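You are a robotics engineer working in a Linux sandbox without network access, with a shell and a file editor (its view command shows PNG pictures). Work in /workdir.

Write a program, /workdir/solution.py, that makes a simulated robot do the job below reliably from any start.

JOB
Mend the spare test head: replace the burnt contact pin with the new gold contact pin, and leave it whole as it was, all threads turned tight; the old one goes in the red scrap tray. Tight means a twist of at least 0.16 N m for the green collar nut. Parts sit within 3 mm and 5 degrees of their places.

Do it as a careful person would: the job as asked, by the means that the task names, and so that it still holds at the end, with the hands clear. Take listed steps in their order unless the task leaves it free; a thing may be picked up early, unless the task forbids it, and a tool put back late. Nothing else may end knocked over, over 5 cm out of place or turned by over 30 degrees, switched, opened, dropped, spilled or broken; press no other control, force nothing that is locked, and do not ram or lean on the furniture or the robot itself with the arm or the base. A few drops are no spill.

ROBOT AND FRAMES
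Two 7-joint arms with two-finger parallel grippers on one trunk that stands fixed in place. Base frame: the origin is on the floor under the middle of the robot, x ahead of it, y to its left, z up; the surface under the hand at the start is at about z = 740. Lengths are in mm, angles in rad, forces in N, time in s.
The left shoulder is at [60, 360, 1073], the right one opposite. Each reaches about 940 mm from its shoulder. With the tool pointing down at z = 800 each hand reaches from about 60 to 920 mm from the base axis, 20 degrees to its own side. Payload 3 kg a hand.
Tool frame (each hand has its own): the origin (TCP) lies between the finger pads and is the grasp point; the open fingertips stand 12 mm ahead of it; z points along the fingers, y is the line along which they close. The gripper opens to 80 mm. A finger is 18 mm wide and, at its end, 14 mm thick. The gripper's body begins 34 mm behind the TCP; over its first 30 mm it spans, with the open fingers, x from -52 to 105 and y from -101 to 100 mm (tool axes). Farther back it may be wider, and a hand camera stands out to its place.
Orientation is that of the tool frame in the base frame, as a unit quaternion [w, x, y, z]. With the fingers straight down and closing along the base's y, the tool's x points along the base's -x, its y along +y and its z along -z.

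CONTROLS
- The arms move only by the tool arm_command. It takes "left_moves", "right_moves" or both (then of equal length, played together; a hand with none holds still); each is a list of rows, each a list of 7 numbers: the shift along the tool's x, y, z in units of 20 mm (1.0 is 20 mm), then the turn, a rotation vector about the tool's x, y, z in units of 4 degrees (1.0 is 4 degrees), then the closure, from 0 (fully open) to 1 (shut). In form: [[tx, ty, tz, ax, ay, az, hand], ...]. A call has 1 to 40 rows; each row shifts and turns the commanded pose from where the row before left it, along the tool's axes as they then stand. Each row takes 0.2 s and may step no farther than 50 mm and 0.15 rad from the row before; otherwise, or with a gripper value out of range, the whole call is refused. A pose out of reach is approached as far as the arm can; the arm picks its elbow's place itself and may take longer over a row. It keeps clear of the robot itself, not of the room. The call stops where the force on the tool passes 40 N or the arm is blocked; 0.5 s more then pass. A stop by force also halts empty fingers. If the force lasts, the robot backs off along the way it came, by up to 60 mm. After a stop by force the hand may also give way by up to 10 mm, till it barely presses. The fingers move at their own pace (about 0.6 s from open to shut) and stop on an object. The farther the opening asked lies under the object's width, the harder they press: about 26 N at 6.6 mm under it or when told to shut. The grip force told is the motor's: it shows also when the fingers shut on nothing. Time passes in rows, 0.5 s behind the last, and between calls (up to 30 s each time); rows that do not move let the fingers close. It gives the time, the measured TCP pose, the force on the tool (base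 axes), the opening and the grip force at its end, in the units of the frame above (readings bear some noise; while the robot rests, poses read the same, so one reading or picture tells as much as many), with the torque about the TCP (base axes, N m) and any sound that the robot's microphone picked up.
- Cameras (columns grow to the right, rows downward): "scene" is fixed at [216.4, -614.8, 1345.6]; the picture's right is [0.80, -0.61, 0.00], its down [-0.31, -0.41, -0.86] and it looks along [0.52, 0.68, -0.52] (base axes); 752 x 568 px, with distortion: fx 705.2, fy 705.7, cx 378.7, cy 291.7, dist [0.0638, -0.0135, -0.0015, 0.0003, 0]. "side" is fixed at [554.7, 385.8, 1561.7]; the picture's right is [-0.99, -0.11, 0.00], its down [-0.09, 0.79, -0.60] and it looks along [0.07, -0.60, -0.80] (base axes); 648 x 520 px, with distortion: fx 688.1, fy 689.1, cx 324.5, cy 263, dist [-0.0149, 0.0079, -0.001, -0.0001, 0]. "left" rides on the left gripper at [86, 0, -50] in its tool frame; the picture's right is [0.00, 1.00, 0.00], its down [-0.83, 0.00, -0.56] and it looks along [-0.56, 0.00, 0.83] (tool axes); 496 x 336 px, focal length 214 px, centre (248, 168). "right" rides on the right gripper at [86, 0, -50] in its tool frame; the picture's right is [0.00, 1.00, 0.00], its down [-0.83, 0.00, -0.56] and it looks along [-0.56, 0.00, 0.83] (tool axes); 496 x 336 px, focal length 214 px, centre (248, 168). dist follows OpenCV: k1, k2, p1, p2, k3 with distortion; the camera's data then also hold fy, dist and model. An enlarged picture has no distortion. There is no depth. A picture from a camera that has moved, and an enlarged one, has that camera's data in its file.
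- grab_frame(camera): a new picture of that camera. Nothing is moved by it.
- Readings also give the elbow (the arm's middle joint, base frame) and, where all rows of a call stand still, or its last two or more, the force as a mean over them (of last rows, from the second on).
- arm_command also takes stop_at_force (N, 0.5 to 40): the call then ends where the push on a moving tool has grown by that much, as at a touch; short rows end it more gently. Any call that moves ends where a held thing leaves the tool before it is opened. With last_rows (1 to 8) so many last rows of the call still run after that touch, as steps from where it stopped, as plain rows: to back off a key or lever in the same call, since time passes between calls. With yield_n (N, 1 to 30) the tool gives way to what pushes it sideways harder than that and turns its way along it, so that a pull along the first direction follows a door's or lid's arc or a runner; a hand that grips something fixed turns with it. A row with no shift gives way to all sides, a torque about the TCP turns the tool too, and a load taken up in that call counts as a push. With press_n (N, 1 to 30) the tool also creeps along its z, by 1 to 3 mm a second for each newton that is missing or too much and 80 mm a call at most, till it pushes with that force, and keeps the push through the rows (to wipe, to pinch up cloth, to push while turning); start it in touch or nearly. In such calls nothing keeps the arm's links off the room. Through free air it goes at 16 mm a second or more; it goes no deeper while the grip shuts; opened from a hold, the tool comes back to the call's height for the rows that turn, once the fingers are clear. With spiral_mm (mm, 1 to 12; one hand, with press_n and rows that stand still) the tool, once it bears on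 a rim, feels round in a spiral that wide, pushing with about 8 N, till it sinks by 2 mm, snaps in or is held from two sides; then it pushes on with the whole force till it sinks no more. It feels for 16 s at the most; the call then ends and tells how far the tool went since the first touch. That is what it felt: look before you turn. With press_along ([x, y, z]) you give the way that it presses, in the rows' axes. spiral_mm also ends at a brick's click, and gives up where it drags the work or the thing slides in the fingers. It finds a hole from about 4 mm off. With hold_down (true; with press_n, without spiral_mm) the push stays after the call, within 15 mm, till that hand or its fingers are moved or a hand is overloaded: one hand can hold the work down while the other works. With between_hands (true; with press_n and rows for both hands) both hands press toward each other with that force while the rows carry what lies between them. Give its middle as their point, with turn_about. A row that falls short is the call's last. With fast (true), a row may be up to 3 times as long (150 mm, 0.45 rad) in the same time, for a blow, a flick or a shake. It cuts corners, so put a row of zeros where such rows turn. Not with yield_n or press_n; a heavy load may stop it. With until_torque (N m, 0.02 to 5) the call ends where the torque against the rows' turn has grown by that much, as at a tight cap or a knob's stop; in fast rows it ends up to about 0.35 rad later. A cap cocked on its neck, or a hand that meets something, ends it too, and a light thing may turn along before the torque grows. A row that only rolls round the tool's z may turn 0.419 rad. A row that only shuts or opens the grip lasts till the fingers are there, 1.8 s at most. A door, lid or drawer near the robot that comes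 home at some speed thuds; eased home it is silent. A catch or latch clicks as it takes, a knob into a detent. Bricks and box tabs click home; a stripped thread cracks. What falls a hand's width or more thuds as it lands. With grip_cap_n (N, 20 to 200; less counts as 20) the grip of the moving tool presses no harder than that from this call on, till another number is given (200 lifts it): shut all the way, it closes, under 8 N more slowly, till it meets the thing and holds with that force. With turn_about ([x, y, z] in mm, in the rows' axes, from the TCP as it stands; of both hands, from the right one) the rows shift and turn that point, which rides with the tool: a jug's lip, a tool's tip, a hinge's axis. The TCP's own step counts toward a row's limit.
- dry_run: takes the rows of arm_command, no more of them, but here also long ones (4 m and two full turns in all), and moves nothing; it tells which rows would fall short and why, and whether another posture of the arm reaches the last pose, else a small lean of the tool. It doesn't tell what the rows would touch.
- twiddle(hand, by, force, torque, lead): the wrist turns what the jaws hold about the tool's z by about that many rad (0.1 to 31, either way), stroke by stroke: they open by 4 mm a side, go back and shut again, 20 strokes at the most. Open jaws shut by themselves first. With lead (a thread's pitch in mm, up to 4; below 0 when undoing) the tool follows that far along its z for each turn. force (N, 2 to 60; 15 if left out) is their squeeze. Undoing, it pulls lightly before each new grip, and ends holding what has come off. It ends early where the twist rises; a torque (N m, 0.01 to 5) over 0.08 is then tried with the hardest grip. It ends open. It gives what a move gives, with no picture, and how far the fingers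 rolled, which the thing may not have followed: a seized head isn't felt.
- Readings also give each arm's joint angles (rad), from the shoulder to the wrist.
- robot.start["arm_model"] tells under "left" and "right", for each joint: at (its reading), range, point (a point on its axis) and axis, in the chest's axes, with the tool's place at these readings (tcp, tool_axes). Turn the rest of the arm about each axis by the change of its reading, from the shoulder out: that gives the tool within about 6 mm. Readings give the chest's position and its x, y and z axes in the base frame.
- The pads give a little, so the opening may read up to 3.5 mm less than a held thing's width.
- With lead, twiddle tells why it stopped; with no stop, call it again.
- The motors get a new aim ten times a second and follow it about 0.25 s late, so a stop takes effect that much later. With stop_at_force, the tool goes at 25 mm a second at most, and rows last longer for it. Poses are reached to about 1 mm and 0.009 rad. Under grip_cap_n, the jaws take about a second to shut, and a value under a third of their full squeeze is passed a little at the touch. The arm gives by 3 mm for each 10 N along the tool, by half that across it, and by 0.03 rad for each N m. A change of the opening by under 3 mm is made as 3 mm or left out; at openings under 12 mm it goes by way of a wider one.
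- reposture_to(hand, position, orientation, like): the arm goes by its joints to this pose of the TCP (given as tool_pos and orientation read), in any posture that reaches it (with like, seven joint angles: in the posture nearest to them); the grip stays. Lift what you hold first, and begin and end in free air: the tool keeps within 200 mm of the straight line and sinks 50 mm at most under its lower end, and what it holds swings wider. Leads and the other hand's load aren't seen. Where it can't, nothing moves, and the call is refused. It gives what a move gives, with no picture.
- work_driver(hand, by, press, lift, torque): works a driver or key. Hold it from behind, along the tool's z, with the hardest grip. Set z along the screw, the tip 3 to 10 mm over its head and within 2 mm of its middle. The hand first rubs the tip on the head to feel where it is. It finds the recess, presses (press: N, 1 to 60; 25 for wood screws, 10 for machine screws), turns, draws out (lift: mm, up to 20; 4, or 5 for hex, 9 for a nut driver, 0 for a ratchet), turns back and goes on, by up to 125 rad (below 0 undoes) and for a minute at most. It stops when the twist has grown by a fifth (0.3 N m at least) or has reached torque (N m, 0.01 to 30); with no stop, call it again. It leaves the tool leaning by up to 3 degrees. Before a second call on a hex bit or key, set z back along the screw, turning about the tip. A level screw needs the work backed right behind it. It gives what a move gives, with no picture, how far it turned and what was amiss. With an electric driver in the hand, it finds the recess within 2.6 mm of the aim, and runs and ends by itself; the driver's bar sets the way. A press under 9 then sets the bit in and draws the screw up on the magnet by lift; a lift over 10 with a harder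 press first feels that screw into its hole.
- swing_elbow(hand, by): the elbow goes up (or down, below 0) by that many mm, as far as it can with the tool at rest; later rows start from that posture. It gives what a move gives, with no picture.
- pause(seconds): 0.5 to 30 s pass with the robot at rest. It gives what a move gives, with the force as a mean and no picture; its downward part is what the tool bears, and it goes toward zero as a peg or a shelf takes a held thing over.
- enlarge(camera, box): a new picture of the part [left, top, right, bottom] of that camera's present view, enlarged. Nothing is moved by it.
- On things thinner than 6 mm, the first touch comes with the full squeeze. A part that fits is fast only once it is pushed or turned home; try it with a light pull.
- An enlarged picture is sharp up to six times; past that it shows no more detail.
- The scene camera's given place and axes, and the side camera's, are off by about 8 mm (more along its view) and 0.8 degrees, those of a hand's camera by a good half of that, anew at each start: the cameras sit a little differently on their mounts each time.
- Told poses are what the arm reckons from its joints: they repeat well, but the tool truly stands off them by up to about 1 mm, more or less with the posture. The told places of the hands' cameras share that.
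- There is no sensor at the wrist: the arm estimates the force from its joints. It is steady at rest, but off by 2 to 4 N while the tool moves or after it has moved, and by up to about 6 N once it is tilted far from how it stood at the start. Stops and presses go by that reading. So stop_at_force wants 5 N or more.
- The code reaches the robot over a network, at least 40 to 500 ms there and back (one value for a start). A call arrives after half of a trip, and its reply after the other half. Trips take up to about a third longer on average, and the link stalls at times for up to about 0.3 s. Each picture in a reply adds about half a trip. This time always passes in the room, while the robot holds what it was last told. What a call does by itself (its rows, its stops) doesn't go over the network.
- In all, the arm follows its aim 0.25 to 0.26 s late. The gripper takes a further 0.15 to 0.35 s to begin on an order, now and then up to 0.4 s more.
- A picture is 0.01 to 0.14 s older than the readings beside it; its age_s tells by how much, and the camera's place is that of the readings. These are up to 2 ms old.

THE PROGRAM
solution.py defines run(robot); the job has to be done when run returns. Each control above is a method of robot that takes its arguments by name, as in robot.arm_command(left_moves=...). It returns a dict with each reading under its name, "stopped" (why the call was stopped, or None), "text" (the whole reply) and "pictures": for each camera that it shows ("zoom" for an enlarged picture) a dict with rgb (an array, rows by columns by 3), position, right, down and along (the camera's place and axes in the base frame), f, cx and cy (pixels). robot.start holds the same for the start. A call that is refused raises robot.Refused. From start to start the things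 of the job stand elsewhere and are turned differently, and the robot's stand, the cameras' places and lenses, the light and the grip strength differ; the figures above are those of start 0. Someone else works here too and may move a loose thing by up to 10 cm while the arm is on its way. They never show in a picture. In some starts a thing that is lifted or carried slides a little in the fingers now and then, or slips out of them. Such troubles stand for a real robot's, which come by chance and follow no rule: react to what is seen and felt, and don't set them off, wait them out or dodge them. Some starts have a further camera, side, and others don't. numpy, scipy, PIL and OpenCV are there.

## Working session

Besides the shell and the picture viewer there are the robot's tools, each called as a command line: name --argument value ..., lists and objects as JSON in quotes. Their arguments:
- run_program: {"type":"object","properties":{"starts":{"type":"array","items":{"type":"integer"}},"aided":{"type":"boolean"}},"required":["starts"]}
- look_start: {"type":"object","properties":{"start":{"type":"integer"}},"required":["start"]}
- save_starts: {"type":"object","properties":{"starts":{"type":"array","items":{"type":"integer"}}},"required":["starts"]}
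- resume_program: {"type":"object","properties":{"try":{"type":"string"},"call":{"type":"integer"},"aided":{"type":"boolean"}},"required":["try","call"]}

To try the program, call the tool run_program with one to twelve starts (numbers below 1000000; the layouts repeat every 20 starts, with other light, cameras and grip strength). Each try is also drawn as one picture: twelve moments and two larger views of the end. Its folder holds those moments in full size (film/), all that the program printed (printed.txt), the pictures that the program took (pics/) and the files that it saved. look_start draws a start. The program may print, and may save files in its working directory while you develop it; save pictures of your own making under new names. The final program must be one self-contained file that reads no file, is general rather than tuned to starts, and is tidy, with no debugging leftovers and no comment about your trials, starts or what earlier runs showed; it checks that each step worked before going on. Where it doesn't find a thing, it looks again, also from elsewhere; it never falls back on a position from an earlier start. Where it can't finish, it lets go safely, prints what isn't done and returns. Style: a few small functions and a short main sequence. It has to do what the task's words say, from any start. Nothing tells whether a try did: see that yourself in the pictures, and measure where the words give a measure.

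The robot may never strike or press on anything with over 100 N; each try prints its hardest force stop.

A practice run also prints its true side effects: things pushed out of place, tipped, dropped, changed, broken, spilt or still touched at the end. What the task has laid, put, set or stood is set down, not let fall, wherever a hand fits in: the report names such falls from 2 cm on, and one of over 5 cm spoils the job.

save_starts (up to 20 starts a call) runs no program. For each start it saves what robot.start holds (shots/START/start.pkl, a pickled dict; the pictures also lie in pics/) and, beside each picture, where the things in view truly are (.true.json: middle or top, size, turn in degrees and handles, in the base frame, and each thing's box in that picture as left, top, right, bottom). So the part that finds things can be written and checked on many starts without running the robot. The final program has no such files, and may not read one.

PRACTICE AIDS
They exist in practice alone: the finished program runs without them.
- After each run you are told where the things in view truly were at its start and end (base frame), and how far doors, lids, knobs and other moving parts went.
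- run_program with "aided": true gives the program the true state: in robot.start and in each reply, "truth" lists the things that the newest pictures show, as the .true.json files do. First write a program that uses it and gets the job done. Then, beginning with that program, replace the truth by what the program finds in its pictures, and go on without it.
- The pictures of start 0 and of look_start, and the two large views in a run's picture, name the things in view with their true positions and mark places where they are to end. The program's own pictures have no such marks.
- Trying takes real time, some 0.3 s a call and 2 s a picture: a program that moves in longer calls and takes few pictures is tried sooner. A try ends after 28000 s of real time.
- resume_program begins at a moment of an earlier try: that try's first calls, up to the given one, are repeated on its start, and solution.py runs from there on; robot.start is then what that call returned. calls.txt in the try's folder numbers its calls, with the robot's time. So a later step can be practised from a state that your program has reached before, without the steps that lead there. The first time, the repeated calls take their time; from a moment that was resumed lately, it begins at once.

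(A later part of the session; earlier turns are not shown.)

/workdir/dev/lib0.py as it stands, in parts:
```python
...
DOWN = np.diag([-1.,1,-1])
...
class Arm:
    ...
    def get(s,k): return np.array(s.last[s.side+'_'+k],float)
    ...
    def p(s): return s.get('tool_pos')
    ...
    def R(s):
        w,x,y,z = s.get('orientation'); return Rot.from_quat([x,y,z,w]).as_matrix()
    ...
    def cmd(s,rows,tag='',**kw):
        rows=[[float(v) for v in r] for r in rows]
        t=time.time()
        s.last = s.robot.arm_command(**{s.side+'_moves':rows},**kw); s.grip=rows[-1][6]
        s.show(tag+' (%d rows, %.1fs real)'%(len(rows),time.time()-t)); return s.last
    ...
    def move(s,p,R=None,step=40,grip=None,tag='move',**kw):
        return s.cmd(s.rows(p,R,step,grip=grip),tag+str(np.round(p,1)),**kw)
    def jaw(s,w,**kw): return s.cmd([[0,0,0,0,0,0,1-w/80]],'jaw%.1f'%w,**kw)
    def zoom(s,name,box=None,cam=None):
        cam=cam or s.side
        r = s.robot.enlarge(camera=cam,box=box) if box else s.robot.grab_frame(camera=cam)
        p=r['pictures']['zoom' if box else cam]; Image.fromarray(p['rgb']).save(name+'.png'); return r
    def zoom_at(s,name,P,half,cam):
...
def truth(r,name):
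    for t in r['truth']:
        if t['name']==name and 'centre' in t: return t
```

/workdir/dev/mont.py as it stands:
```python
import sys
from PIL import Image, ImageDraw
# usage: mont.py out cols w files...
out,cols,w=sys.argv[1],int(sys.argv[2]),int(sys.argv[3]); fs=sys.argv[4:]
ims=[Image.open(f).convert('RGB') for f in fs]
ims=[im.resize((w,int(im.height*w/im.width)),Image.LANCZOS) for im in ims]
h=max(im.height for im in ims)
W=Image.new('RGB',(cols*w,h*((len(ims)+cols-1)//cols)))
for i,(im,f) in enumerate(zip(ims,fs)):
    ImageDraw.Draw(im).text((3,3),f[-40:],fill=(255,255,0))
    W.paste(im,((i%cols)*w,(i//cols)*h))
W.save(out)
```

```bash
cd /workdir/runs/007_start0; head -33 printed.txt | python3 -c "
import sys,re
for l in sys.stdin:
    g=re.findall(r'\[(.*?)\]',l); print(l.split('[')[0],*[[round(float(x),3) for x in a.split()] for a in g])"; python3 /workdir/dev/mont.py /tmp/a.png 2 750 f_s.png f1.png f2.png f3.png
```

```text
move 2.3  [0.1, -0.5, 901.1] [-2.0, 2.0, -4.0] [-0.3, 0.0, -0.3] [0.393, 0.752, 0.143, 1.4, -0.117, 1.0, 0.564]
zero 3.4  [-0.8, 0.1, 900.3] [0.0, 2.0, -2.0] [-0.1, 0.3, -0.7] [0.393, 0.75, 0.143, 1.407, -0.117, 0.995, 0.564]
zero 4.5  [-0.8, 0.1, 900.4] [0.0, 2.0, -2.0] [-0.2, 0.3, -0.7] [0.393, 0.75, 0.143, 1.407, -0.117, 0.995, 0.564]
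zero 5.6  [-0.8, 0.1, 900.4] [0.0, 2.0, -2.0] [-0.3, 0.4, -0.7] [0.393, 0.75, 0.143, 1.407, -0.117, 0.995, 0.564]
pause 9.4  [-0.8, 0.1, 900.4] [0.0, 2.0, -2.0] [-0.4, 0.3, -0.8] [0.393, 0.75, 0.143, 1.407, -0.117, 0.995, 0.564]
+x.25 10.7  [-0.8, 0.1, 900.4] [0.0, 2.0, -2.0] [-0.3, 0.3, -0.8] [0.393, 0.75, 0.143, 1.407, -0.117, 0.995, 0.564]
+x.25 11.7  [0.2, -0.2, 900.5] [0.0, 2.0, -2.0] [-0.5, 0.3, -0.9] [0.393, 0.754, 0.143, 1.4, -0.117, 0.998, 0.562]
+x.25 12.8  [0.2, 0.0, 900.8] [0.0, 2.0, -2.0] [0.1, 0.1, -0.8] [0.393, 0.752, 0.143, 1.401, -0.117, 0.997, 0.564]
+x.25 13.9  [0.2, 0.0, 900.8] [0.0, 2.0, -2.0] [-0.2, 0.1, -0.7] [0.393, 0.752, 0.143, 1.401, -0.117, 0.997, 0.564]
+x.25 15.0  [0.2, 0.0, 900.8] [0.0, 2.0, -2.0] [0.0, 0.3, -0.7] [0.393, 0.752, 0.143, 1.401, -0.117, 0.997, 0.564]
+x.25 16.1  [1.2, 0.2, 900.5] [0.0, 2.0, -2.0] [-0.5, 0.2, -1.5] [0.393, 0.757, 0.143, 1.395, -0.117, 1.0, 0.562]
+x.25 17.2  [1.0, 0.4, 900.8] [0.0, 2.0, -2.0] [0.0, 0.2, -1.3] [0.393, 0.756, 0.143, 1.396, -0.117, 1.0, 0.562]
+x.25 18.3  [1.0, 0.4, 900.7] [0.0, 2.0, -2.0] [0.0, 0.2, -1.3] [0.393, 0.756, 0.143, 1.396, -0.117, 1.0, 0.562]
-x.25 19.4  [1.0, 0.4, 900.7] [0.0, 2.0, -2.0] [-0.1, 0.3, -1.2] [0.393, 0.756, 0.143, 1.396, -0.117, 1.0, 0.562]
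-x.25 20.5  [1.0, 0.4, 900.7] [0.0, 2.0, -2.0] [-0.1, 0.1, -1.2] [0.393, 0.756, 0.143, 1.396, -0.117, 1.0, 0.562]
-x.25 21.6  [1.0, 0.4, 900.7] [0.0, 2.0, -2.0] [0.0, 0.3, -1.2] [0.393, 0.756, 0.143, 1.396, -0.117, 1.0, 0.562]
-x.25 22.7  [1.0, 0.4, 900.7] [0.0, 2.0, -2.0] [0.0, 0.3, -1.3] [0.393, 0.756, 0.143, 1.396, -0.117, 1.0, 0.562]
-x.25 23.9  [1.0, 0.4, 900.7] [0.0, 2.0, -2.0] [0.0, 0.3, -1.2] [0.393, 0.756, 0.143, 1.396, -0.117, 1.0, 0.562]
-x.25 25.0  [0.2, 0.5, 901.0] [0.0, 0.0, -2.0] [0.6, 0.1, -1.0] [0.393, 0.752, 0.143, 1.401, -0.117, 0.997, 0.564]
-x.25 26.1  [0.2, 0.3, 900.7] [0.0, 2.0, -2.0] [0.1, -0.1, -1.1] [0.393, 0.752, 0.143, 1.401, -0.117, 0.997, 0.562]
-x.25 27.2  [0.2, 0.3, 900.7] [0.0, 2.0, -2.0] [0.1, -0.2, -1.0] [0.393, 0.752, 0.143, 1.401, -0.117, 0.997, 0.562]
+y.25 28.3  [0.2, 0.3, 900.7] [0.0, 2.0, -2.0] [0.1, -0.2, -1.0] [0.393, 0.752, 0.143, 1.401, -0.117, 0.997, 0.562]
+y.25 29.4  [0.2, 0.3, 900.7] [0.0, 2.0, -2.0] [0.1, -0.1, -1.0] [0.393, 0.752, 0.143, 1.401, -0.117, 0.997, 0.562]
+y.25 30.5  [-0.7, 0.8, 900.7] [0.0, 2.0, -2.0] [0.5, -0.4, -0.6] [0.393, 0.75, 0.143, 1.403, -0.117, 0.997, 0.564]
+y.25 31.7  [-0.7, 0.7, 900.7] [0.0, 2.0, -2.0] [0.3, -0.5, -0.7] [0.393, 0.752, 0.143, 1.403, -0.117, 0.997, 0.564]
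+y.25 32.9  [-0.1, 1.3, 900.7] [0.0, 2.0, -2.0] [0.0, -0.6, -1.0] [0.394, 0.756, 0.143, 1.398, -0.117, 0.998, 0.565]
+y.25 34.0  [-0.1, 1.3, 900.7] [0.0, 2.0, -2.0] [0.0, -0.3, -1.2] [0.394, 0.754, 0.143, 1.398, -0.117, 0.998, 0.565]
-y.25 35.2  [-0.1, 1.3, 900.7] [0.0, 2.0, -2.0] [-0.1, -0.3, -1.0] [0.394, 0.754, 0.143, 1.398, -0.117, 0.998, 0.565]
-y.25 36.3  [-0.1, 1.3, 900.7] [0.0, 2.0, -2.0] [-0.1, -0.4, -1.0] [0.394, 0.754, 0.143, 1.398, -0.117, 0.998, 0.565]
-y.25 37.4  [-0.6, 0.7, 900.7] [0.0, 2.0, -2.0] [0.0, 0.0, -1.0] [0.393, 0.75, 0.143, 1.403, -0.117, 0.995, 0.564]
-y.25 38.5  [-0.6, 0.7, 900.6] [0.0, 2.0, -2.0] [0.0, -0.1, -0.8] [0.393, 0.752, 0.143, 1.403, -0.117, 0.997, 0.564]
-y.25 39.7  [-0.6, 0.7, 900.7] [0.0, 2.0, -2.0] [0.1, -0.1, -0.9] [0.393, 0.752, 0.143, 1.403, -0.117, 0.997, 0.564]
-y.25 40.8  [0.2, -0.1, 900.5] [0.0, 2.0, -2.0] [-0.5, -0.1, -0.7] [0.393, 0.752, 0.143, 1.401, -0.115, 0.997, 0.562]
```

View /tmp/a.png

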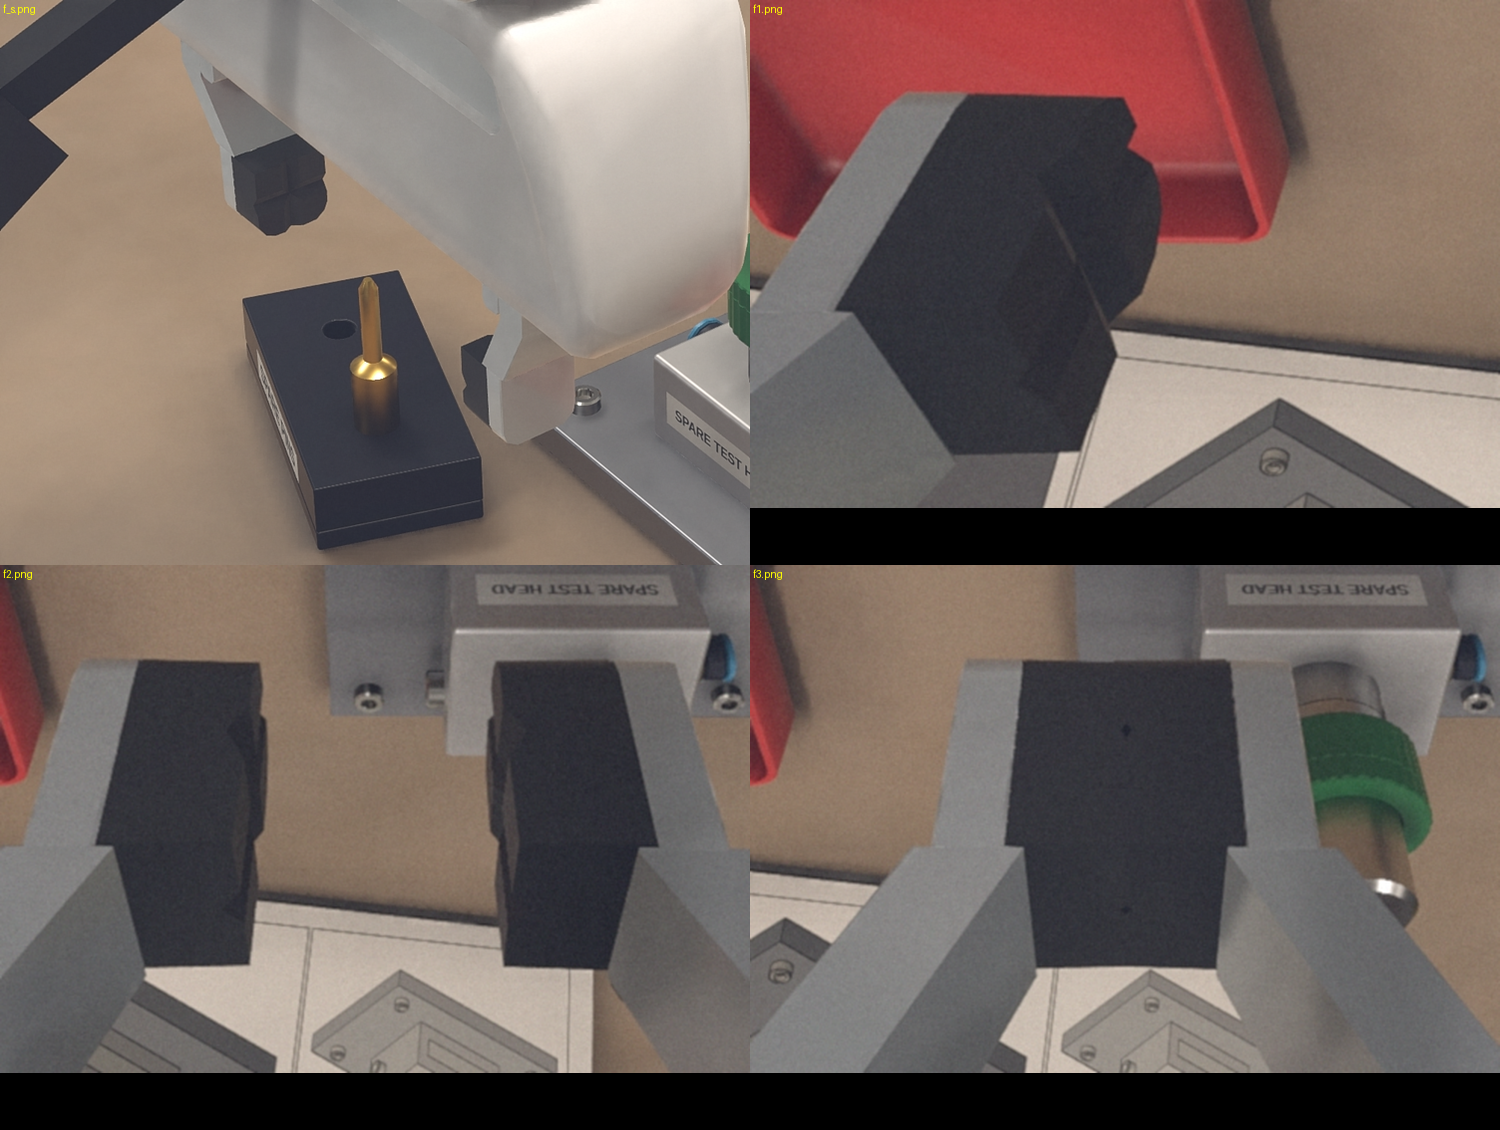

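```bash
cd /workdir; tail -3 runs/006_start0/calls.txt; cat > dev/e5.py <<'EOF'
def run(robot):
    a=Arm(robot,'right')
    H=np.array([700,-10,0.])
    def sh(t): print(t, a.last['time_s'], np.round(a.p-H,1).tolist(), np.round(Rot.from_matrix(a.R@DOWN.T).as_rotvec()*1000), a.get('wrist_force'), a.get('width'), str(a.last['stopped'])[:60])
    a.show=lambda t:None
    for off in [(0,0),(1,0),(2,0),(-1,0),(-2,0),(0,1),(0,-1),(0,2),(0,-2)]:
        o=np.array([*off,0])
        a.move(H+o+[0,0,842],DOWN,step=3)
        a.move(H+o+[0,0,836],DOWN,step=1); sh('above %s'%(off,))
        a.move(H+o+[0,0,814],DOWN,step=1,stop_at_force=6); sh('   in')
        a.move(a.p*[1,1,0]+[0,0,848],DOWN,step=4)
    r=a.zoom('x'); print(truth(r,'burnt contact pin'),a.p)
    o=np.array([3,0,0])
    a.move(H+o+[0,0,836],DOWN,step=1); sh('above')
    a.move(H+o+[0,0,814],DOWN,step=1,stop_at_force=6); sh('   in')
    a.cmd([[0,0,0,0,0,0,1]]*3,press_n=8,spiral_mm=4); sh('spiral'); print(a.last['text'].split('chest axes')[1])
    r=a.zoom('x'); print(truth(r,'burnt contact pin'),a.p)
EOF
cat dev/lib0.py dev/e5.py > solution.py
```

```text
73 190.8 s enlarge
74 191.5 s enlarge
75 192.3 s enlarge
```

resume_program --try "006_start0" --call 75 --aided true

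```text
start 0: the program ran to its end; ended at 293 s after 41 calls; force stops 0; side effects: burnt pin is still touched; picture: runs/008_start0/film.png
truly, at the start (base frame, mm): gold contact pin middle [613.0, 59.0, 775.0], turned -109.0 degrees; steel nose sleeve middle [700.0, -10.0, 817.0], turned -90.0 degrees; green collar nut middle [700.0, -10.0, 803.0], turned -90.0 degrees; burnt contact pin middle [700.0, -10.0, 817.0], turned -90.0 degrees; red scrap tray top [710.0, -230.0, 744.0], turned -90.0 degrees; red scrap tray middle [710.0, -230.0, 752.0], turned -90.0 degrees; spare pin block middle [620.0, 80.0, 750.0], turned -109.0 degrees; leaflet middle [940.0, -203.0, 873.0], turned -102.0 degrees
truly, at the end (base frame, mm): gold contact pin middle [613.0, 59.0, 775.0], turned -109.0 degrees; white pin insulator middle [531.0, -124.0, 753.0], turned -90.0 degrees; steel nose sleeve middle [600.0, -159.0, 755.0], turned -97.0 degrees; green collar nut middle [599.0, -89.0, 749.0], turned 90.0 degrees; burnt contact pin middle [699.0, -10.0, 818.0], turned -90.0 degrees; red scrap tray top [710.0, -230.0, 744.0], turned -90.0 degrees; spare pin block middle [620.0, 80.0, 750.0], turned -109.0 degrees; red scrap tray middle [710.0, -230.0, 752.0], turned -90.0 degrees; leaflet middle [940.0, -203.0, 873.0], turned -102.0 degrees
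stopped in row 20 (right hand): the force on the tool change
above (1, 0) 206.6 [0.6, 0.0, 835.9] [0. 0. 0.] [0.7 0.  0.2] 10.9 None
   in 211.7 [0.8, -0.2, 820.4] [0. 0. 0.] [0.1 0.3 0.1] 10.9 stopped in row 21 (right hand): the force on the tool change
above (2, 0) 217.6 [2.4, 0.0, 836.0] [0. 0. 0.] [0.5 0.5 0. ] 10.9 None
   in 220.1 [1.3, -0.1, 832.6] [0. 0. 0.] [0.  0.3 0.6] 10.9 stopped in row 8 (right hand): the force on the tool changed
above (-1, 0) 225.7 [-0.4, 0.2, 835.6] [0. 0. 0.] [ 0.6 -0.4 -0.3] 10.9 None
   in 230.6 [0.6, -0.4, 820.2] [0. 0. 0.] [1.4 0.4 0.2] 10.9 stopped in row 20 (right hand): the force on the tool change
above (-2, 0) 236.8 [-1.8, -0.8, 836.0] [0. 0. 0.] [ 0.3  1.  -0.4] 10.9 None
   in 239.4 [-0.6, -0.7, 832.7] [ 2. -8.  0.] [ 0.7  0.9 -0.1] 10.9 stopped in row 8 (right hand): the force on the tool changed
above (0, 1) 244.7 [0.0, 1.0, 835.9] [-6. -4.  0.] [-0.1  1.  -0.5] 10.9 None
   in 247.3 [0.6, 0.0, 831.8] [-6. -4.  0.] [ 0.7  0.4 -0.6] 10.9 stopped in row 9 (right hand): the force on the tool changed
above (0, -1) 253.1 [0.1, -1.1, 835.6] [0. 4. 0.] [ 0.2  1.  -1.1] 10.9 None
   in 258.1 [0.5, -0.8, 820.3] [-6. -4.  0.] [ 0.4  1.1 -0.9] 10.9 stopped in row 21 (right hand): the force on the tool change
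above (0, 2) 264.0 [0.1, 2.4, 837.2] [2. 0. 0.] [-0.2  1.8  0.3] 10.9 None
   in 266.7 [0.4, 2.4, 834.3] [ 4. -2.  0.] [0.  1.4 0.9] 10.9 stopped in row 8 (right hand): the force on the tool changed
above (0, -2) 272.3 [-0.1, -2.0, 835.7] [ 6. -4.  0.] [ 0.3  1.4 -1. ] 10.9 None
   in 277.4 [0.5, -1.0, 820.1] [2. 0. 0.] [ 1.2  2.3 -0.1] 10.9 stopped in row 21 (right hand): the force on the tool change
{'name': 'burnt contact pin', 'centre': [699.0, -12.0, 845.0], 'size': [12.0, 12.0, 59.0], 'yaw': -90.0, 'tilt': 0, 'foot_top_z': [816.0, 875.0]} [700.2 -12.  848. ]
above 283.9 [3.1, 0.4, 836.7] [-4. -4.  0.] [-0.7  1.7 -0.3] 10.9 None
   in 286.4 [3.2, 0.9, 834.2] [-4. -4.  0.] [-0.3  1.6  0.1] 10.9 stopped in row 7 (right hand): the force on the tool changed
spiral 292.6 [0.0, -1.0, 820.0] [6. 6. 0.] [0.6 0.8 1.2] 10.9 stopped in row 3 (right hand): it sank and bears again, or i
: [[1.0, 0.0, 0.0], [0.0, 1.0, 0.0], [0.0, 0.0, 1.0]]
stopped in row 3 (right hand): it sank and bears again, or is held from two sides; the commanded pose is now the measured one
{'name': 'burnt contact pin', 'centre': [699.0, -10.0, 818.0], 'size': [12.0, 12.0, 59.0], 'yaw': -90.0, 'tilt': 2, 'foot_top_z': [788.0, 847.0]} [700. -11. 820.]
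```

```bash
cd /workdir; cat > dev/e6.py <<'EOF'
def run(robot):
    r=Arm(robot,'right'); l=Arm(robot,'left')
    def quiet(a):
        def show(tag):
            print('%-28s'%tag[:28],a.side[0],a.last['time_s'],a.p.tolist(),np.round(Rot.from_matrix(a.R@DOWN.T).as_rotvec()*1000).astype(int).tolist(),'F',a.get('wrist_force').tolist(),'Mz',a.get('moment')[2],'w',a.get('width'),str(a.last['stopped'] or '')[:110])
        a.show=show
    quiet(r); quiet(l)
    H=np.array(truth(robot.start,'green collar nut')['centre'])*[1,1,0]
    Z=lambda z:np.array([0,0,z])
    def see(a,name,save=None):
        rep=robot.grab_frame(camera=a.side); t=truth(rep,name)
        if t is None:
            for cam in ('scene','side','left','right'):
                t=truth(robot.grab_frame(camera=cam),name)
                if t: break
        if t is None: print('    NOT SEEN',name); raise SystemExit
        print('      see',name,t['centre'],'tilt',t['tilt'],'rel',np.round(t['centre']-a.p,1).tolist())
        return np.array(t['centre'])
    def held(a,name):
        c=see(a,name)
        if a.get('width')<5: print('LOST',name); a.zoom('lost',cam='scene'); raise SystemExit
        return c-a.p
    def park(a,name,P,half,w):
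        held(a,name); a.move(P+Z(a.p[2]),DOWN); held(a,name); 
        a.move(P+Z(780),DOWN); o=held(a,name)
        a.move(P+Z(740+half-o[2]-4),DOWN,step=1.5,stop_at_force=5); a.jaw(w); a.move(P+Z(880),DOWN)
    def fetch(a,name,P,zg,w):
        a.move(P+Z(880),DOWN,grip=1-w/80); P=see(a,name)*[1,1,0]; a.move(P+Z(zg+30),DOWN); P=see(a,name)*[1,1,0]; a.move(P+Z(zg+6),DOWN,step=8); a.move(P+Z(zg),DOWN,step=1.5); a.jaw(0)
        held(a,name); a.move(P+Z(zg+25),DOWN,step=8); held(a,name); a.move(P+Z(885),DOWN); held(a,name)
    def fit(a,name,zc,ztop,w,R=DOWN):
        a.move(H+Z(885),R); o=held(a,name); o[1]=0
        a.move(H-o+Z(ztop),R,step=2)
        a.move(H-o+Z(ztop-4),R,step=1)
        a.move(H-o+Z(zc-3),R,step=1.5,stop_at_force=6); see(a,name)
        if w: a.jaw(w); a.move(H+Z(880),R,step=20); see(a,name)
    try:
        l.move([450,400,1050],DOWN)
        r.move(H+Z(1000),DOWN); r.move(H+Z(850),DOWN,grip=1-56/80); r.move(H+Z(820),DOWN,step=5); r.move(H+Z(813.5),DOWN,step=1)
        r.last=robot.twiddle(hand='right',by=-31,force=25,torque=1.0,lead=-1.5); r.grip=1; r.show('tw'); print(r.last['text'].split('chest axes')[1][60:])
        held(r,'green collar nut'); r.move(H+Z(878),step=10)
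        r.move(H+Z(878),DOWN)
        Pn,Ps,Pi=H+[-100,-80,0],H+[-100,-150,0],H+[-160,-115,0]
        park(r,'green collar nut',Pn,8.5,60)
        for name,P,zg,half,w in (('steel nose sleeve',Ps,824,14.5,45),('white pin insulator',Pi,822,12.5,40)):
            r.move(H+Z(880),DOWN,grip=1-w/80); r.move(H+Z(zg+6),DOWN,step=10); r.move(H+Z(zg),DOWN,step=1.5); r.jaw(0); held(r,name)
            r.move(H+Z(880),DOWN,step=6); park(r,name,P,half,w)
        name='burnt contact pin'
        r.move(H+Z(880),DOWN,grip=1-30/80); r.move(H+Z(824),DOWN,step=10); r.move(H+Z(818),DOWN,step=1.5); r.jaw(0); held(r,name)
        r.move(H+Z(850),DOWN,step=4); held(r,name)
        T=see(r,'red scrap tray')*[1,1,0]; r.move(T+Z(850),DOWN); held(r,name); r.move(T+Z(785),DOWN); held(r,name)
        r.move(T+Z(768),DOWN,step=1.5,stop_at_force=5); r.jaw(40); r.move(T+Z(900),DOWN); see(r,name)
        r.move([450,-350,950],DOWN)
        name='gold contact pin'
        G=see(l,name)*[1,1,0]; fetch(l,name,G,776,35); fit(l,name,817.5,839,30)
        l.move([450,400,1000],DOWN)
        name='white pin insulator'; fetch(r,name,Pi,760,40); fit(r,name,814.5,866,35)
        name='steel nose sleeve'; fetch(r,name,Ps,762,45); fit(r,name,816.5,866,42)
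        name='green collar nut'; fetch(r,name,Pn,759.5,60); fit(r,name,803,850,0)
        for k in range(3):
            r.last=robot.twiddle(hand='right',by=31,force=20,torque=0.3,lead=1.5); r.grip=1-r.get('width')/80; r.show('tw'); print(r.last['text'].split('chest axes')[1][60:])
            print(truth(robot.grab_frame(camera='right'),name))
            if r.last['stopped']: break
        r.move(H+Z(900),step=20)
        r.zoom_at('end',H+[0,0,810],45,'scene')
    except SystemExit: pass
EOF
cat dev/lib0.py dev/e6.py > solution.py
```

```text
(no output)
```

run_program --starts '[0]' --aided true

```text
start 0: the program ran to its end; ended at 91 s after 11 calls; force stops 0; side effects: none; picture: runs/009_start0/film.png
truly, at the start (base frame, mm): gold contact pin middle [613.0, 59.0, 775.0], turned -109.0 degrees; steel nose sleeve middle [700.0, -10.0, 817.0], turned -90.0 degrees; green collar nut middle [700.0, -10.0, 803.0], turned -90.0 degrees; burnt contact pin middle [700.0, -10.0, 817.0], turned -90.0 degrees; red scrap tray top [710.0, -230.0, 744.0], turned -90.0 degrees; red scrap tray middle [710.0, -230.0, 752.0], turned -90.0 degrees; spare pin block middle [620.0, 80.0, 750.0], turned -109.0 degrees; leaflet middle [940.0, -203.0, 873.0], turned -102.0 degrees
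truly, at the end (base frame, mm): gold contact pin middle [613.0, 59.0, 775.0], turned -109.0 degrees; steel nose sleeve middle [700.0, -10.0, 817.0], turned -90.0 degrees; green collar nut middle [700.0, -10.0, 807.0], turned 151.0 degrees; burnt contact pin middle [700.0, -10.0, 817.0], turned -77.0 degrees; red scrap tray top [710.0, -230.0, 744.0], turned -90.0 degrees; spare pin block middle [620.0, 80.0, 750.0], turned -109.0 degrees; red scrap tray middle [710.0, -230.0, 752.0], turned -90.0 degrees; leaflet middle [940.0, -203.0, 873.0], turned -102.0 degrees
move[ 450  400 1050] (7 rows l 2.9 [449.9, 399.5, 1049.8] [0, -2, 0] F [2.0, 0.2, -0.8] Mz -0.01 w 80.1 
move[ 700.  -10. 1000.] (7 r r 5.2 [699.3, -9.4, 1000.8] [-2, 2, -4] F [0.2, 0.0, -1.3] Mz 0.0 w 80.1 
move[700. -10. 850.] (4 rows r 7.1 [700.7, -9.8, 849.8] [6, 0, 8] F [0.0, 1.2, -1.4] Mz -0.09 w 55.9 
move[700. -10. 820.] (6 rows r 9.3 [700.4, -10.2, 819.4] [0, -8, -2] F [-0.1, 0.0, -0.6] Mz 0.01 w 55.9 
move[700.  -10.  813.5] (6 r r 11.4 [699.4, -10.4, 813.6] [-2, 6, -2] F [0.1, 0.5, -0.5] Mz 0.09 w 55.9 
tw                           r 79.3 [699.9, -10.5, 817.6] [14, -10, -2076] F [0.2, -0.8, -1.9] Mz -0.2 w 60.4 
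s rolled: -16.755
strokes: 6
      see green collar nut [700.0, -10.0, 807.0] tilt 0 rel [0.1, 0.5, -10.6]
move[700. -10. 878.] (7 rows r 82.1 [700.7, -10.1, 876.5] [19, -12, -2078] F [1.0, -0.4, -1.9] Mz -0.18 w 0.0 stopped in row 7 (right hand): the held thing left the tool; the commanded pose is now the measured one
move[700. -10. 878.] (31 row r 89.3 [700.7, -9.7, 876.5] [0, 6, -4] F [1.2, -1.4, -1.3] Mz -0.12 w 0.0 
      see green collar nut [700.0, -10.0, 807.0] tilt 0 rel [-0.7, -0.3, -69.5]
LOST green collar nut
```

```bash
cd /workdir; python3 - <<'EOF'
s=open('dev/e6.py').read()
s=s.replace("""        r.last=robot.twiddle(hand='right',by=-31,force=25,torque=1.0,lead=-1.5); r.grip=1; r.show('tw'); print(r.last['text'].split('chest axes')[1][60:])
""","""        for k in range(3):
            r.last=robot.twiddle(hand='right',by=-31,force=25,torque=1.0,lead=-1.5); r.grip=1; r.show('tw'); print(r.last['text'].split('chest axes')[1][60:])
            if r.last['stopped']: break
""")
open('dev/e6.py','w').write(s)
EOF
cat dev/lib0.py dev/e6.py > solution.py
```

```text
(no output)
```

run_program --starts '[0]' --aided true

```text
start 0: the program ran to its end; ended at 281 s after 120 calls; force stops 0; side effects: none; picture: runs/010_start0/film.png
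truly, at the start (base frame, mm): gold contact pin middle [613.0, 59.0, 775.0], turned -109.0 degrees; steel nose sleeve middle [700.0, -10.0, 817.0], turned -90.0 degrees; green collar nut middle [700.0, -10.0, 803.0], turned -90.0 degrees; burnt contact pin middle [700.0, -10.0, 817.0], turned -90.0 degrees; red scrap tray top [710.0, -230.0, 744.0], turned -90.0 degrees; red scrap tray middle [710.0, -230.0, 752.0], turned -90.0 degrees; spare pin block middle [620.0, 80.0, 750.0], turned -109.0 degrees; leaflet middle [940.0, -203.0, 873.0], turned -102.0 degrees
truly, at the end (base frame, mm): gold contact pin middle [700.0, -10.0, 817.0], turned -109.0 degrees; white pin insulator middle [700.0, -10.0, 815.0], turned -88.0 degrees; steel nose sleeve middle [601.0, -155.0, 755.0], turned -97.0 degrees; green collar nut middle [600.0, -62.0, 749.0], turned 68.0 degrees; burnt contact pin middle [711.0, -230.0, 773.0], turned -89.0 degrees; red scrap tray top [710.0, -230.0, 744.0], turned -90.0 degrees; red scrap tray middle [710.0, -230.0, 752.0], turned -90.0 degrees; spare pin block middle [620.0, 80.0, 750.0], turned -109.0 degrees; leaflet middle [940.0, -203.0, 873.0], turned -102.0 degrees
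124.0, 778.0] tilt 0 rel [-0.1, 0.1, -6.8]
move[ 541. -125.  885.] (3 r r 247.9 [539.8, -125.1, 884.4] [-2, -6, -2] F [0.0, 0.8, -2.1] Mz -0.27 w 18.5 
      see white pin insulator [540.0, -124.0, 877.0] tilt 1 rel [0.2, 1.1, -7.4]
move[700. -10. 885.] (5 rows r 250.4 [700.6, -10.3, 886.1] [-2, 0, -2] F [-0.8, -0.3, -1.0] Mz -0.16 w 18.5 
      see white pin insulator [700.0, -10.0, 878.0] tilt 0 rel [-0.6, 0.3, -8.1]
move[700.6 -10.  874.1] (7 r r 253.4 [700.2, -10.7, 873.4] [-2, 2, -2] F [0.0, 0.2, -0.2] Mz -0.05 w 18.5 
move[700.6 -10.  870.1] (4 r r 255.1 [700.7, -9.8, 870.2] [-2, 2, -2] F [-0.4, 0.5, -0.3] Mz 0.0 w 18.5 
move[700.6 -10.  819.6] (34  r 261.0 [701.0, -10.0, 839.0] [4, -4, 6] F [0.6, 0.6, -1.1] Mz 0.05 w 18.5 stopped in row 25 (right hand): the force on the tool changed by as much as was asked; the commanded pose now 
      see white pin insulator [701.0, -10.0, 832.0] tilt 0 rel [0.0, 0.0, -7.0]
jaw35.0 (1 rows, 2.3s real)  r 263.0 [701.0, -10.0, 839.0] [4, -4, 6] F [0.5, 0.7, -1.2] Mz 0.05 w 35.5 
move[700. -10. 880.] (3 rows r 264.6 [700.1, -9.2, 879.7] [-4, 2, -2] F [0.4, 0.1, -2.2] Mz -0.22 w 35.5 
      see white pin insulator [700.0, -10.0, 815.0] tilt 0 rel [-0.1, -0.8, -64.7]
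move[ 600. -160.  880.] (5 r r 267.1 [599.2, -160.0, 879.8] [8, 0, 0] F [0.3, 2.0, -2.3] Mz -0.04 w 44.5 
      see steel nose sleeve [599.0, -159.0, 755.0] tilt 0 rel [-0.2, 1.0, -124.8]
move[ 599. -159.  792.] (3 r r 269.4 [599.3, -159.1, 792.1] [0, 0, -2] F [-0.2, 0.8, -0.3] Mz 0.04 w 44.5 
      see steel nose sleeve [599.0, -159.0, 755.0] tilt 0 rel [-0.3, 0.1, -37.1]
move[ 599. -159.  768.] (4 r r 271.7 [598.6, -160.0, 768.2] [-2, 0, -2] F [-0.4, 0.8, -0.9] Mz 0.03 w 44.5 
move[ 599. -159.  762.] (5 r r 273.6 [599.2, -158.6, 761.8] [0, 0, -2] F [-0.3, 0.3, -0.5] Mz 0.1 w 44.5 
jaw0.0 (1 rows, 1.8s real)   r 275.4 [599.1, -158.6, 761.8] [0, 0, -2] F [-0.4, 0.6, -0.3] Mz 0.09 w 24.8 
      see steel nose sleeve [599.0, -158.0, 755.0] tilt 0 rel [-0.1, 0.6, -6.8]
move[ 599. -159.  787.] (4 r r 277.7 [599.1, -158.6, 787.6] [0, 0, -2] F [1.2, 0.1, -1.9] Mz -0.05 w 24.8 
      see steel nose sleeve [599.0, -158.0, 780.0] tilt 0 rel [-0.1, 0.6, -7.6]
move[ 599. -159.  885.] (3 r r 279.9 [598.8, -159.4, 884.2] [0, 0, 8] F [0.3, 0.6, -2.2] Mz -0.12 w 0.0 stopped in row 3 (right hand): the held thing left the tool; the commanded pose is now the measured one
      see steel nose sleeve [601.0, -155.0, 755.0] tilt 0 rel [2.2, 4.4, -129.2]
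LOST steel nose sleeve
```

```bash
cd /workdir; cut -c1-170 runs/010_start0/printed.txt | tail -75
```

```text
move[ 540. -125.  880.] (3 r r 168.0 [539.6, -125.1, 880.1] [-4, 4, 8] F [0.1, 0.9, -1.5] Mz -0.29 w 39.4 
move[700. -10. 880.] (5 rows r 169.9 [700.3, -10.4, 880.4] [0, 6, -2] F [-0.4, -0.1, -1.4] Mz -0.03 w 29.6 
move[700. -10. 824.] (6 rows r 172.1 [701.5, -10.1, 824.0] [6, -8, -2] F [0.0, 0.5, -0.7] Mz 0.02 w 29.6 
move[700. -10. 818.] (5 rows r 174.1 [699.2, -9.7, 817.5] [0, 0, -2] F [0.3, 0.5, 0.3] Mz 0.01 w 29.6 
jaw0.0 (1 rows, 1.1s real)   r 175.6 [699.5, -9.9, 818.0] [-2, 2, -2] F [-1.9, -1.5, 1.0] Mz 0.03 w 11.1 
      see burnt contact pin [700.0, -10.0, 818.0] tilt 1 rel [0.5, -0.1, 0.0]
move[700. -10. 850.] (9 rows r 178.8 [700.2, -9.7, 850.4] [0, 0, -2] F [0.7, 0.5, -3.7] Mz -0.27 w 11.1 
      see burnt contact pin [701.0, -9.0, 850.0] tilt 1 rel [0.8, 0.7, -0.4]
      see red scrap tray [710.0, -230.0, 752.0] tilt 0 rel [9.8, -220.3, -98.4]
move[ 710. -230.  850.] (6 r r 182.2 [711.4, -229.4, 850.1] [2, 0, -2] F [0.8, 1.3, -1.4] Mz -0.08 w 11.1 
      see burnt contact pin [712.0, -229.0, 849.0] tilt 1 rel [0.6, 0.4, -1.1]
move[ 710. -230.  785.] (2 r r 184.1 [710.0, -230.4, 785.5] [0, -2, 6] F [-0.7, 0.9, -0.7] Mz -0.07 w 11.1 
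      see burnt contact pin [711.0, -230.0, 785.0] tilt 1 rel [1.0, 0.4, -0.5]
move[ 710. -230.  768.] (12  r 187.3 [709.9, -230.3, 774.1] [0, 0, 6] F [0.1, 1.4, -0.5] Mz 0.17 w 11.1 stopped in row 9 (right hand): the force on the tool changed by as
jaw40.0 (1 rows, 1.1s real)  r 188.8 [710.0, -230.3, 774.1] [0, 0, 6] F [0.0, 1.5, -0.8] Mz 0.16 w 40.1 
move[ 710. -230.  900.] (4 r r 190.6 [709.8, -230.2, 899.7] [0, 2, -2] F [-0.2, 0.5, -1.8] Mz -0.07 w 40.1 
      see burnt contact pin [711.0, -230.0, 773.0] tilt 0 rel [1.2, 0.2, -126.7]
move[ 450 -350  950] (8 rows r 193.7 [449.1, -349.4, 948.9] [2, -2, -2] F [1.7, 0.7, -2.0] Mz -0.07 w 40.1 
      see gold contact pin [613.0, 59.0, 775.0] tilt 0 rel [163.1, -340.5, -274.8]
move[613.  59. 880.] (11 row l 198.4 [613.1, 58.5, 881.8] [2, 0, 0] F [0.0, -0.2, -1.1] Mz 0.22 w 34.9 
      see gold contact pin [613.0, 59.0, 775.0] tilt 0 rel [-0.1, 0.5, -106.8]
move[613.  59. 806.] (2 rows l 200.3 [612.2, 58.8, 806.4] [2, 2, 0] F [-0.6, 0.9, -1.0] Mz 0.04 w 34.9 
      see gold contact pin [613.0, 59.0, 775.0] tilt 0 rel [0.8, 0.2, -31.4]
move[613.  59. 782.] (4 rows l 202.6 [613.0, 58.9, 781.2] [-2, -2, 0] F [0.1, -0.2, -0.1] Mz -0.05 w 34.9 
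move[613.  59. 776.] (4 rows l 205.2 [613.1, 59.3, 774.4] [-4, -4, 0] F [-0.1, 1.0, 0.3] Mz 0.04 w 34.9 
jaw0.0 (1 rows, 1.4s real)   l 206.9 [613.2, 59.4, 774.5] [0, 0, 0] F [0.3, 0.4, 0.4] Mz 0.01 w 11.1 
      see gold contact pin [613.0, 59.0, 776.0] tilt 0 rel [-0.2, -0.4, 1.5]
move[613.  59. 801.] (4 rows l 209.3 [612.8, 58.5, 801.5] [0, 0, 0] F [1.3, 0.8, -1.5] Mz -0.22 w 11.1 
      see gold contact pin [612.0, 58.0, 802.0] tilt 0 rel [-0.8, -0.5, 0.5]
move[613.  59. 885.] (3 rows l 211.4 [613.1, 59.8, 884.8] [0, 2, 2] F [-0.2, -1.1, 0.0] Mz -0.04 w 11.1 
      see gold contact pin [612.0, 59.0, 886.0] tilt 0 rel [-1.1, -0.8, 1.2]
move[700. -10. 885.] (3 rows l 213.6 [700.2, -11.4, 885.0] [0, 0, 2] F [-0.9, 1.3, 0.3] Mz 0.26 w 11.1 
      see gold contact pin [700.0, -10.0, 885.0] tilt 0 rel [-0.2, 1.4, 0.0]
move[700.2 -10.  839. ] (24  l 219.9 [699.8, -8.6, 839.2] [0, 0, 0] F [-0.2, -0.6, -0.2] Mz -0.02 w 11.1 
move[700.2 -10.  835. ] (5 r l 221.8 [700.3, -9.3, 835.1] [0, 0, 0] F [0.7, 0.9, 0.0] Mz -0.02 w 11.1 
move[700.2 -10.  814.5] (14  l 225.5 [701.0, -9.9, 816.4] [0, 0, 0] F [-2.1, 1.4, 4.3] Mz 0.07 w 11.1 
      see gold contact pin [700.0, -10.0, 817.0] tilt 0 rel [-1.0, -0.1, 0.6]
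jaw30.0 (1 rows, 1.4s real)  l 227.4 [700.9, -9.8, 814.5] [0, 0, 0] F [-0.4, 0.7, 1.2] Mz 0.07 w 29.9 
move[700. -10. 880.] (4 rows l 229.2 [699.7, -10.1, 879.9] [0, 0, 0] F [-0.2, 1.4, -1.7] Mz -0.15 w 29.9 
      see gold contact pin [700.0, -10.0, 817.0] tilt 0 rel [0.3, 0.1, -62.9]
move[ 450  400 1000] (13 row l 233.3 [449.8, 400.6, 998.6] [-4, -4, 0] F [1.7, 0.3, -0.4] Mz 0.04 w 29.9 
move[ 540. -125.  880.] (7 r r 235.7 [540.0, -123.8, 879.8] [-4, 4, -4] F [-0.6, 0.0, -2.0] Mz -0.01 w 40.1 
      see white pin insulator [541.0, -125.0, 753.0] tilt 0 rel [1.0, -1.2, -126.8]
move[ 541. -125.  790.] (3 r r 237.7 [541.7, -125.3, 790.5] [-2, -6, 4] F [0.6, 0.3, -1.0] Mz -0.04 w 40.1 
      see white pin insulator [541.0, -125.0, 753.0] tilt 0 rel [-0.7, 0.3, -37.5]
move[ 541. -125.  766.] (4 r r 240.0 [541.2, -125.4, 766.3] [4, 2, -2] F [0.5, 0.9, -1.4] Mz 0.08 w 40.1 
move[ 541. -125.  760.] (5 r r 241.9 [541.2, -125.3, 759.8] [4, 2, -2] F [0.2, 1.4, -1.0] Mz -0.03 w 40.1 
jaw0.0 (1 rows, 1.4s real)   r 243.4 [541.2, -125.3, 759.8] [-4, 6, -2] F [-0.6, 0.9, -1.5] Mz -0.02 w 18.5 
      see white pin insulator [541.0, -125.0, 753.0] tilt 0 rel [-0.2, 0.3, -6.8]
move[ 541. -125.  785.] (4 r r 245.7 [541.1, -124.1, 784.8] [6, 0, 8] F [0.1, 0.6, -3.0] Mz -0.31 w 18.9 
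      see white pin insulator [541.0, -124.0, 778.0] tilt 0 rel [-0.1, 0.1, -6.8]
move[ 541. -125.  885.] (3 r r 247.9 [539.8, -125.1, 884.4] [-2, -6, -2] F [0.0, 0.8, -2.1] Mz -0.27 w 18.5 
      see white pin insulator [540.0, -124.0, 877.0] tilt 1 rel [0.2, 1.1, -7.4]
move[700. -10. 885.] (5 rows r 250.4 [700.6, -10.3, 886.1] [-2, 0, -2] F [-0.8, -0.3, -1.0] Mz -0.16 w 18.5 
      see white pin insulator [700.0, -10.0, 878.0] tilt 0 rel [-0.6, 0.3, -8.1]
move[700.6 -10.  874.1] (7 r r 253.4 [700.2, -10.7, 873.4] [-2, 2, -2] F [0.0, 0.2, -0.2] Mz -0.05 w 18.5 
move[700.6 -10.  870.1] (4 r r 255.1 [700.7, -9.8, 870.2] [-2, 2, -2] F [-0.4, 0.5, -0.3] Mz 0.0 w 18.5 
move[700.6 -10.  819.6] (34  r 261.0 [701.0, -10.0, 839.0] [4, -4, 6] F [0.6, 0.6, -1.1] Mz 0.05 w 18.5 stopped in row 25 (right hand): the force on the tool changed by a
      see white pin insulator [701.0, -10.0, 832.0] tilt 0 rel [0.0, 0.0, -7.0]
jaw35.0 (1 rows, 2.3s real)  r 263.0 [701.0, -10.0, 839.0] [4, -4, 6] F [0.5, 0.7, -1.2] Mz 0.05 w 35.5 
move[700. -10. 880.] (3 rows r 264.6 [700.1, -9.2, 879.7] [-4, 2, -2] F [0.4, 0.1, -2.2] Mz -0.22 w 35.5 
      see white pin insulator [700.0, -10.0, 815.0] tilt 0 rel [-0.1, -0.8, -64.7]
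move[ 600. -160.  880.] (5 r r 267.1 [599.2, -160.0, 879.8] [8, 0, 0] F [0.3, 2.0, -2.3] Mz -0.04 w 44.5 
      see steel nose sleeve [599.0, -159.0, 755.0] tilt 0 rel [-0.2, 1.0, -124.8]
move[ 599. -159.  792.] (3 r r 269.4 [599.3, -159.1, 792.1] [0, 0, -2] F [-0.2, 0.8, -0.3] Mz 0.04 w 44.5 
      see steel nose sleeve [599.0, -159.0, 755.0] tilt 0 rel [-0.3, 0.1, -37.1]
move[ 599. -159.  768.] (4 r r 271.7 [598.6, -160.0, 768.2] [-2, 0, -2] F [-0.4, 0.8, -0.9] Mz 0.03 w 44.5 
move[ 599. -159.  762.] (5 r r 273.6 [599.2, -158.6, 761.8] [0, 0, -2] F [-0.3, 0.3, -0.5] Mz 0.1 w 44.5 
jaw0.0 (1 rows, 1.8s real)   r 275.4 [599.1, -158.6, 761.8] [0, 0, -2] F [-0.4, 0.6, -0.3] Mz 0.09 w 24.8 
      see steel nose sleeve [599.0, -158.0, 755.0] tilt 0 rel [-0.1, 0.6, -6.8]
move[ 599. -159.  787.] (4 r r 277.7 [599.1, -158.6, 787.6] [0, 0, -2] F [1.2, 0.1, -1.9] Mz -0.05 w 24.8 
      see steel nose sleeve [599.0, -158.0, 780.0] tilt 0 rel [-0.1, 0.6, -7.6]
move[ 599. -159.  885.] (3 r r 279.9 [598.8, -159.4, 884.2] [0, 0, 8] F [0.3, 0.6, -2.2] Mz -0.12 w 0.0 stopped in row 3 (right hand): the held thing left the tool; the c
      see steel nose sleeve [601.0, -155.0, 755.0] tilt 0 rel [2.2, 4.4, -129.2]
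LOST steel nose sleeve
```

```bash
cd /workdir; cut -c1-150 runs/010_start0/printed.txt | head -56 | grep -E "see|tw|roll|strok|jaw|stopped"
```

```text
tw                           r 79.3 [699.9, -10.5, 817.6] [14, -10, -2076] F [0.2, -0.8, -1.9] Mz -0.2 w 60.4 
s rolled: -16.755
strokes: 6
tw                           r 97.4 [699.8, -10.8, 823.5] [17, -7, -2078] F [-0.6, -1.4, -2.0] Mz -0.13 w 39.3 it has come off its thread and is still
s rolled: -3.142
strokes: 2
stopped: it has come off its thread and is still held
      see green collar nut [700.0, -10.0, 813.0] tilt 1 rel [0.2, 0.8, -10.5]
      see green collar nut [700.0, -9.0, 867.0] tilt 1 rel [0.0, 0.9, -11.2]
      see green collar nut [599.0, -89.0, 867.0] tilt 1 rel [-0.2, 0.4, -10.7]
      see green collar nut [600.0, -90.0, 768.0] tilt 2 rel [-0.2, 0.1, -11.3]
move[600.  -90.  755.8] (16  r 116.0 [600.5, -89.9, 759.8] [4, 2, -6] F [0.1, 0.4, -0.6] Mz 0.03 w 38.8 stopped in row 15 (right hand): the force on t
jaw60.0 (1 rows, 1.8s real)  r 117.3 [600.5, -89.9, 759.8] [4, 0, -6] F [0.0, 0.4, -0.5] Mz 0.02 w 59.7 
jaw0.0 (1 rows, 2.3s real)   r 126.6 [700.3, -10.5, 824.0] [-2, -2, 4] F [0.1, 0.1, -0.8] Mz -0.15 w 24.8 
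      see steel nose sleeve [700.0, -10.0, 817.0] tilt 0 rel [-0.3, 0.5, -7.0]
      see steel nose sleeve [700.0, -10.0, 873.0] tilt 0 rel [-0.3, 0.9, -7.3]
      see steel nose sleeve [599.0, -158.0, 872.0] tilt 0 rel [-0.1, 0.1, -8.3]
      see steel nose sleeve [600.0, -161.0, 772.0] tilt 0 rel [-0.1, 0.5, -7.8]
move[ 600.  -160.   758.3] ( r 141.2 [599.7, -159.4, 762.3] [-4, 0, -6] F [-0.6, 0.4, -0.9] Mz -0.02 w 24.8 stopped in row 15 (right hand): the force 
jaw45.0 (1 rows, 2.2s real)  r 142.7 [599.7, -159.5, 762.3] [-4, 0, -6] F [-0.4, 0.8, -1.0] Mz -0.02 w 44.9 
jaw0.0 (1 rows, 2.0s real)   r 151.7 [699.6, -9.9, 821.8] [-2, -2, 0] F [0.8, -1.3, 0.1] Mz -0.07 w 18.5 
      see white pin insulator [700.0, -9.0, 815.0] tilt 1 rel [0.4, 0.9, -6.8]
      see white pin insulator [700.0, -9.0, 872.0] tilt 1 rel [-0.2, 1.0, -7.5]
      see white pin insulator [540.0, -124.0, 872.0] tilt 1 rel [0.7, 0.2, -6.8]
      see white pin insulator [540.0, -125.0, 774.0] tilt 1 rel [-0.1, 0.4, -6.9]
move[ 540.  -125.   755.4] ( r 165.0 [540.6, -124.9, 760.1] [-4, -6, -2] F [0.6, 0.2, 0.2] Mz 0.12 w 18.5 stopped in row 18 (right hand): the force on
jaw40.0 (1 rows, 1.2s real)  r 166.5 [540.6, -124.8, 760.1] [-4, -6, -2] F [0.6, 0.3, 0.0] Mz 0.1 w 39.4 
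jaw0.0 (1 rows, 1.1s real)   r 175.6 [699.5, -9.9, 818.0] [-2, 2, -2] F [-1.9, -1.5, 1.0] Mz 0.03 w 11.1 
      see burnt contact pin [700.0, -10.0, 818.0] tilt 1 rel [0.5, -0.1, 0.0]
```

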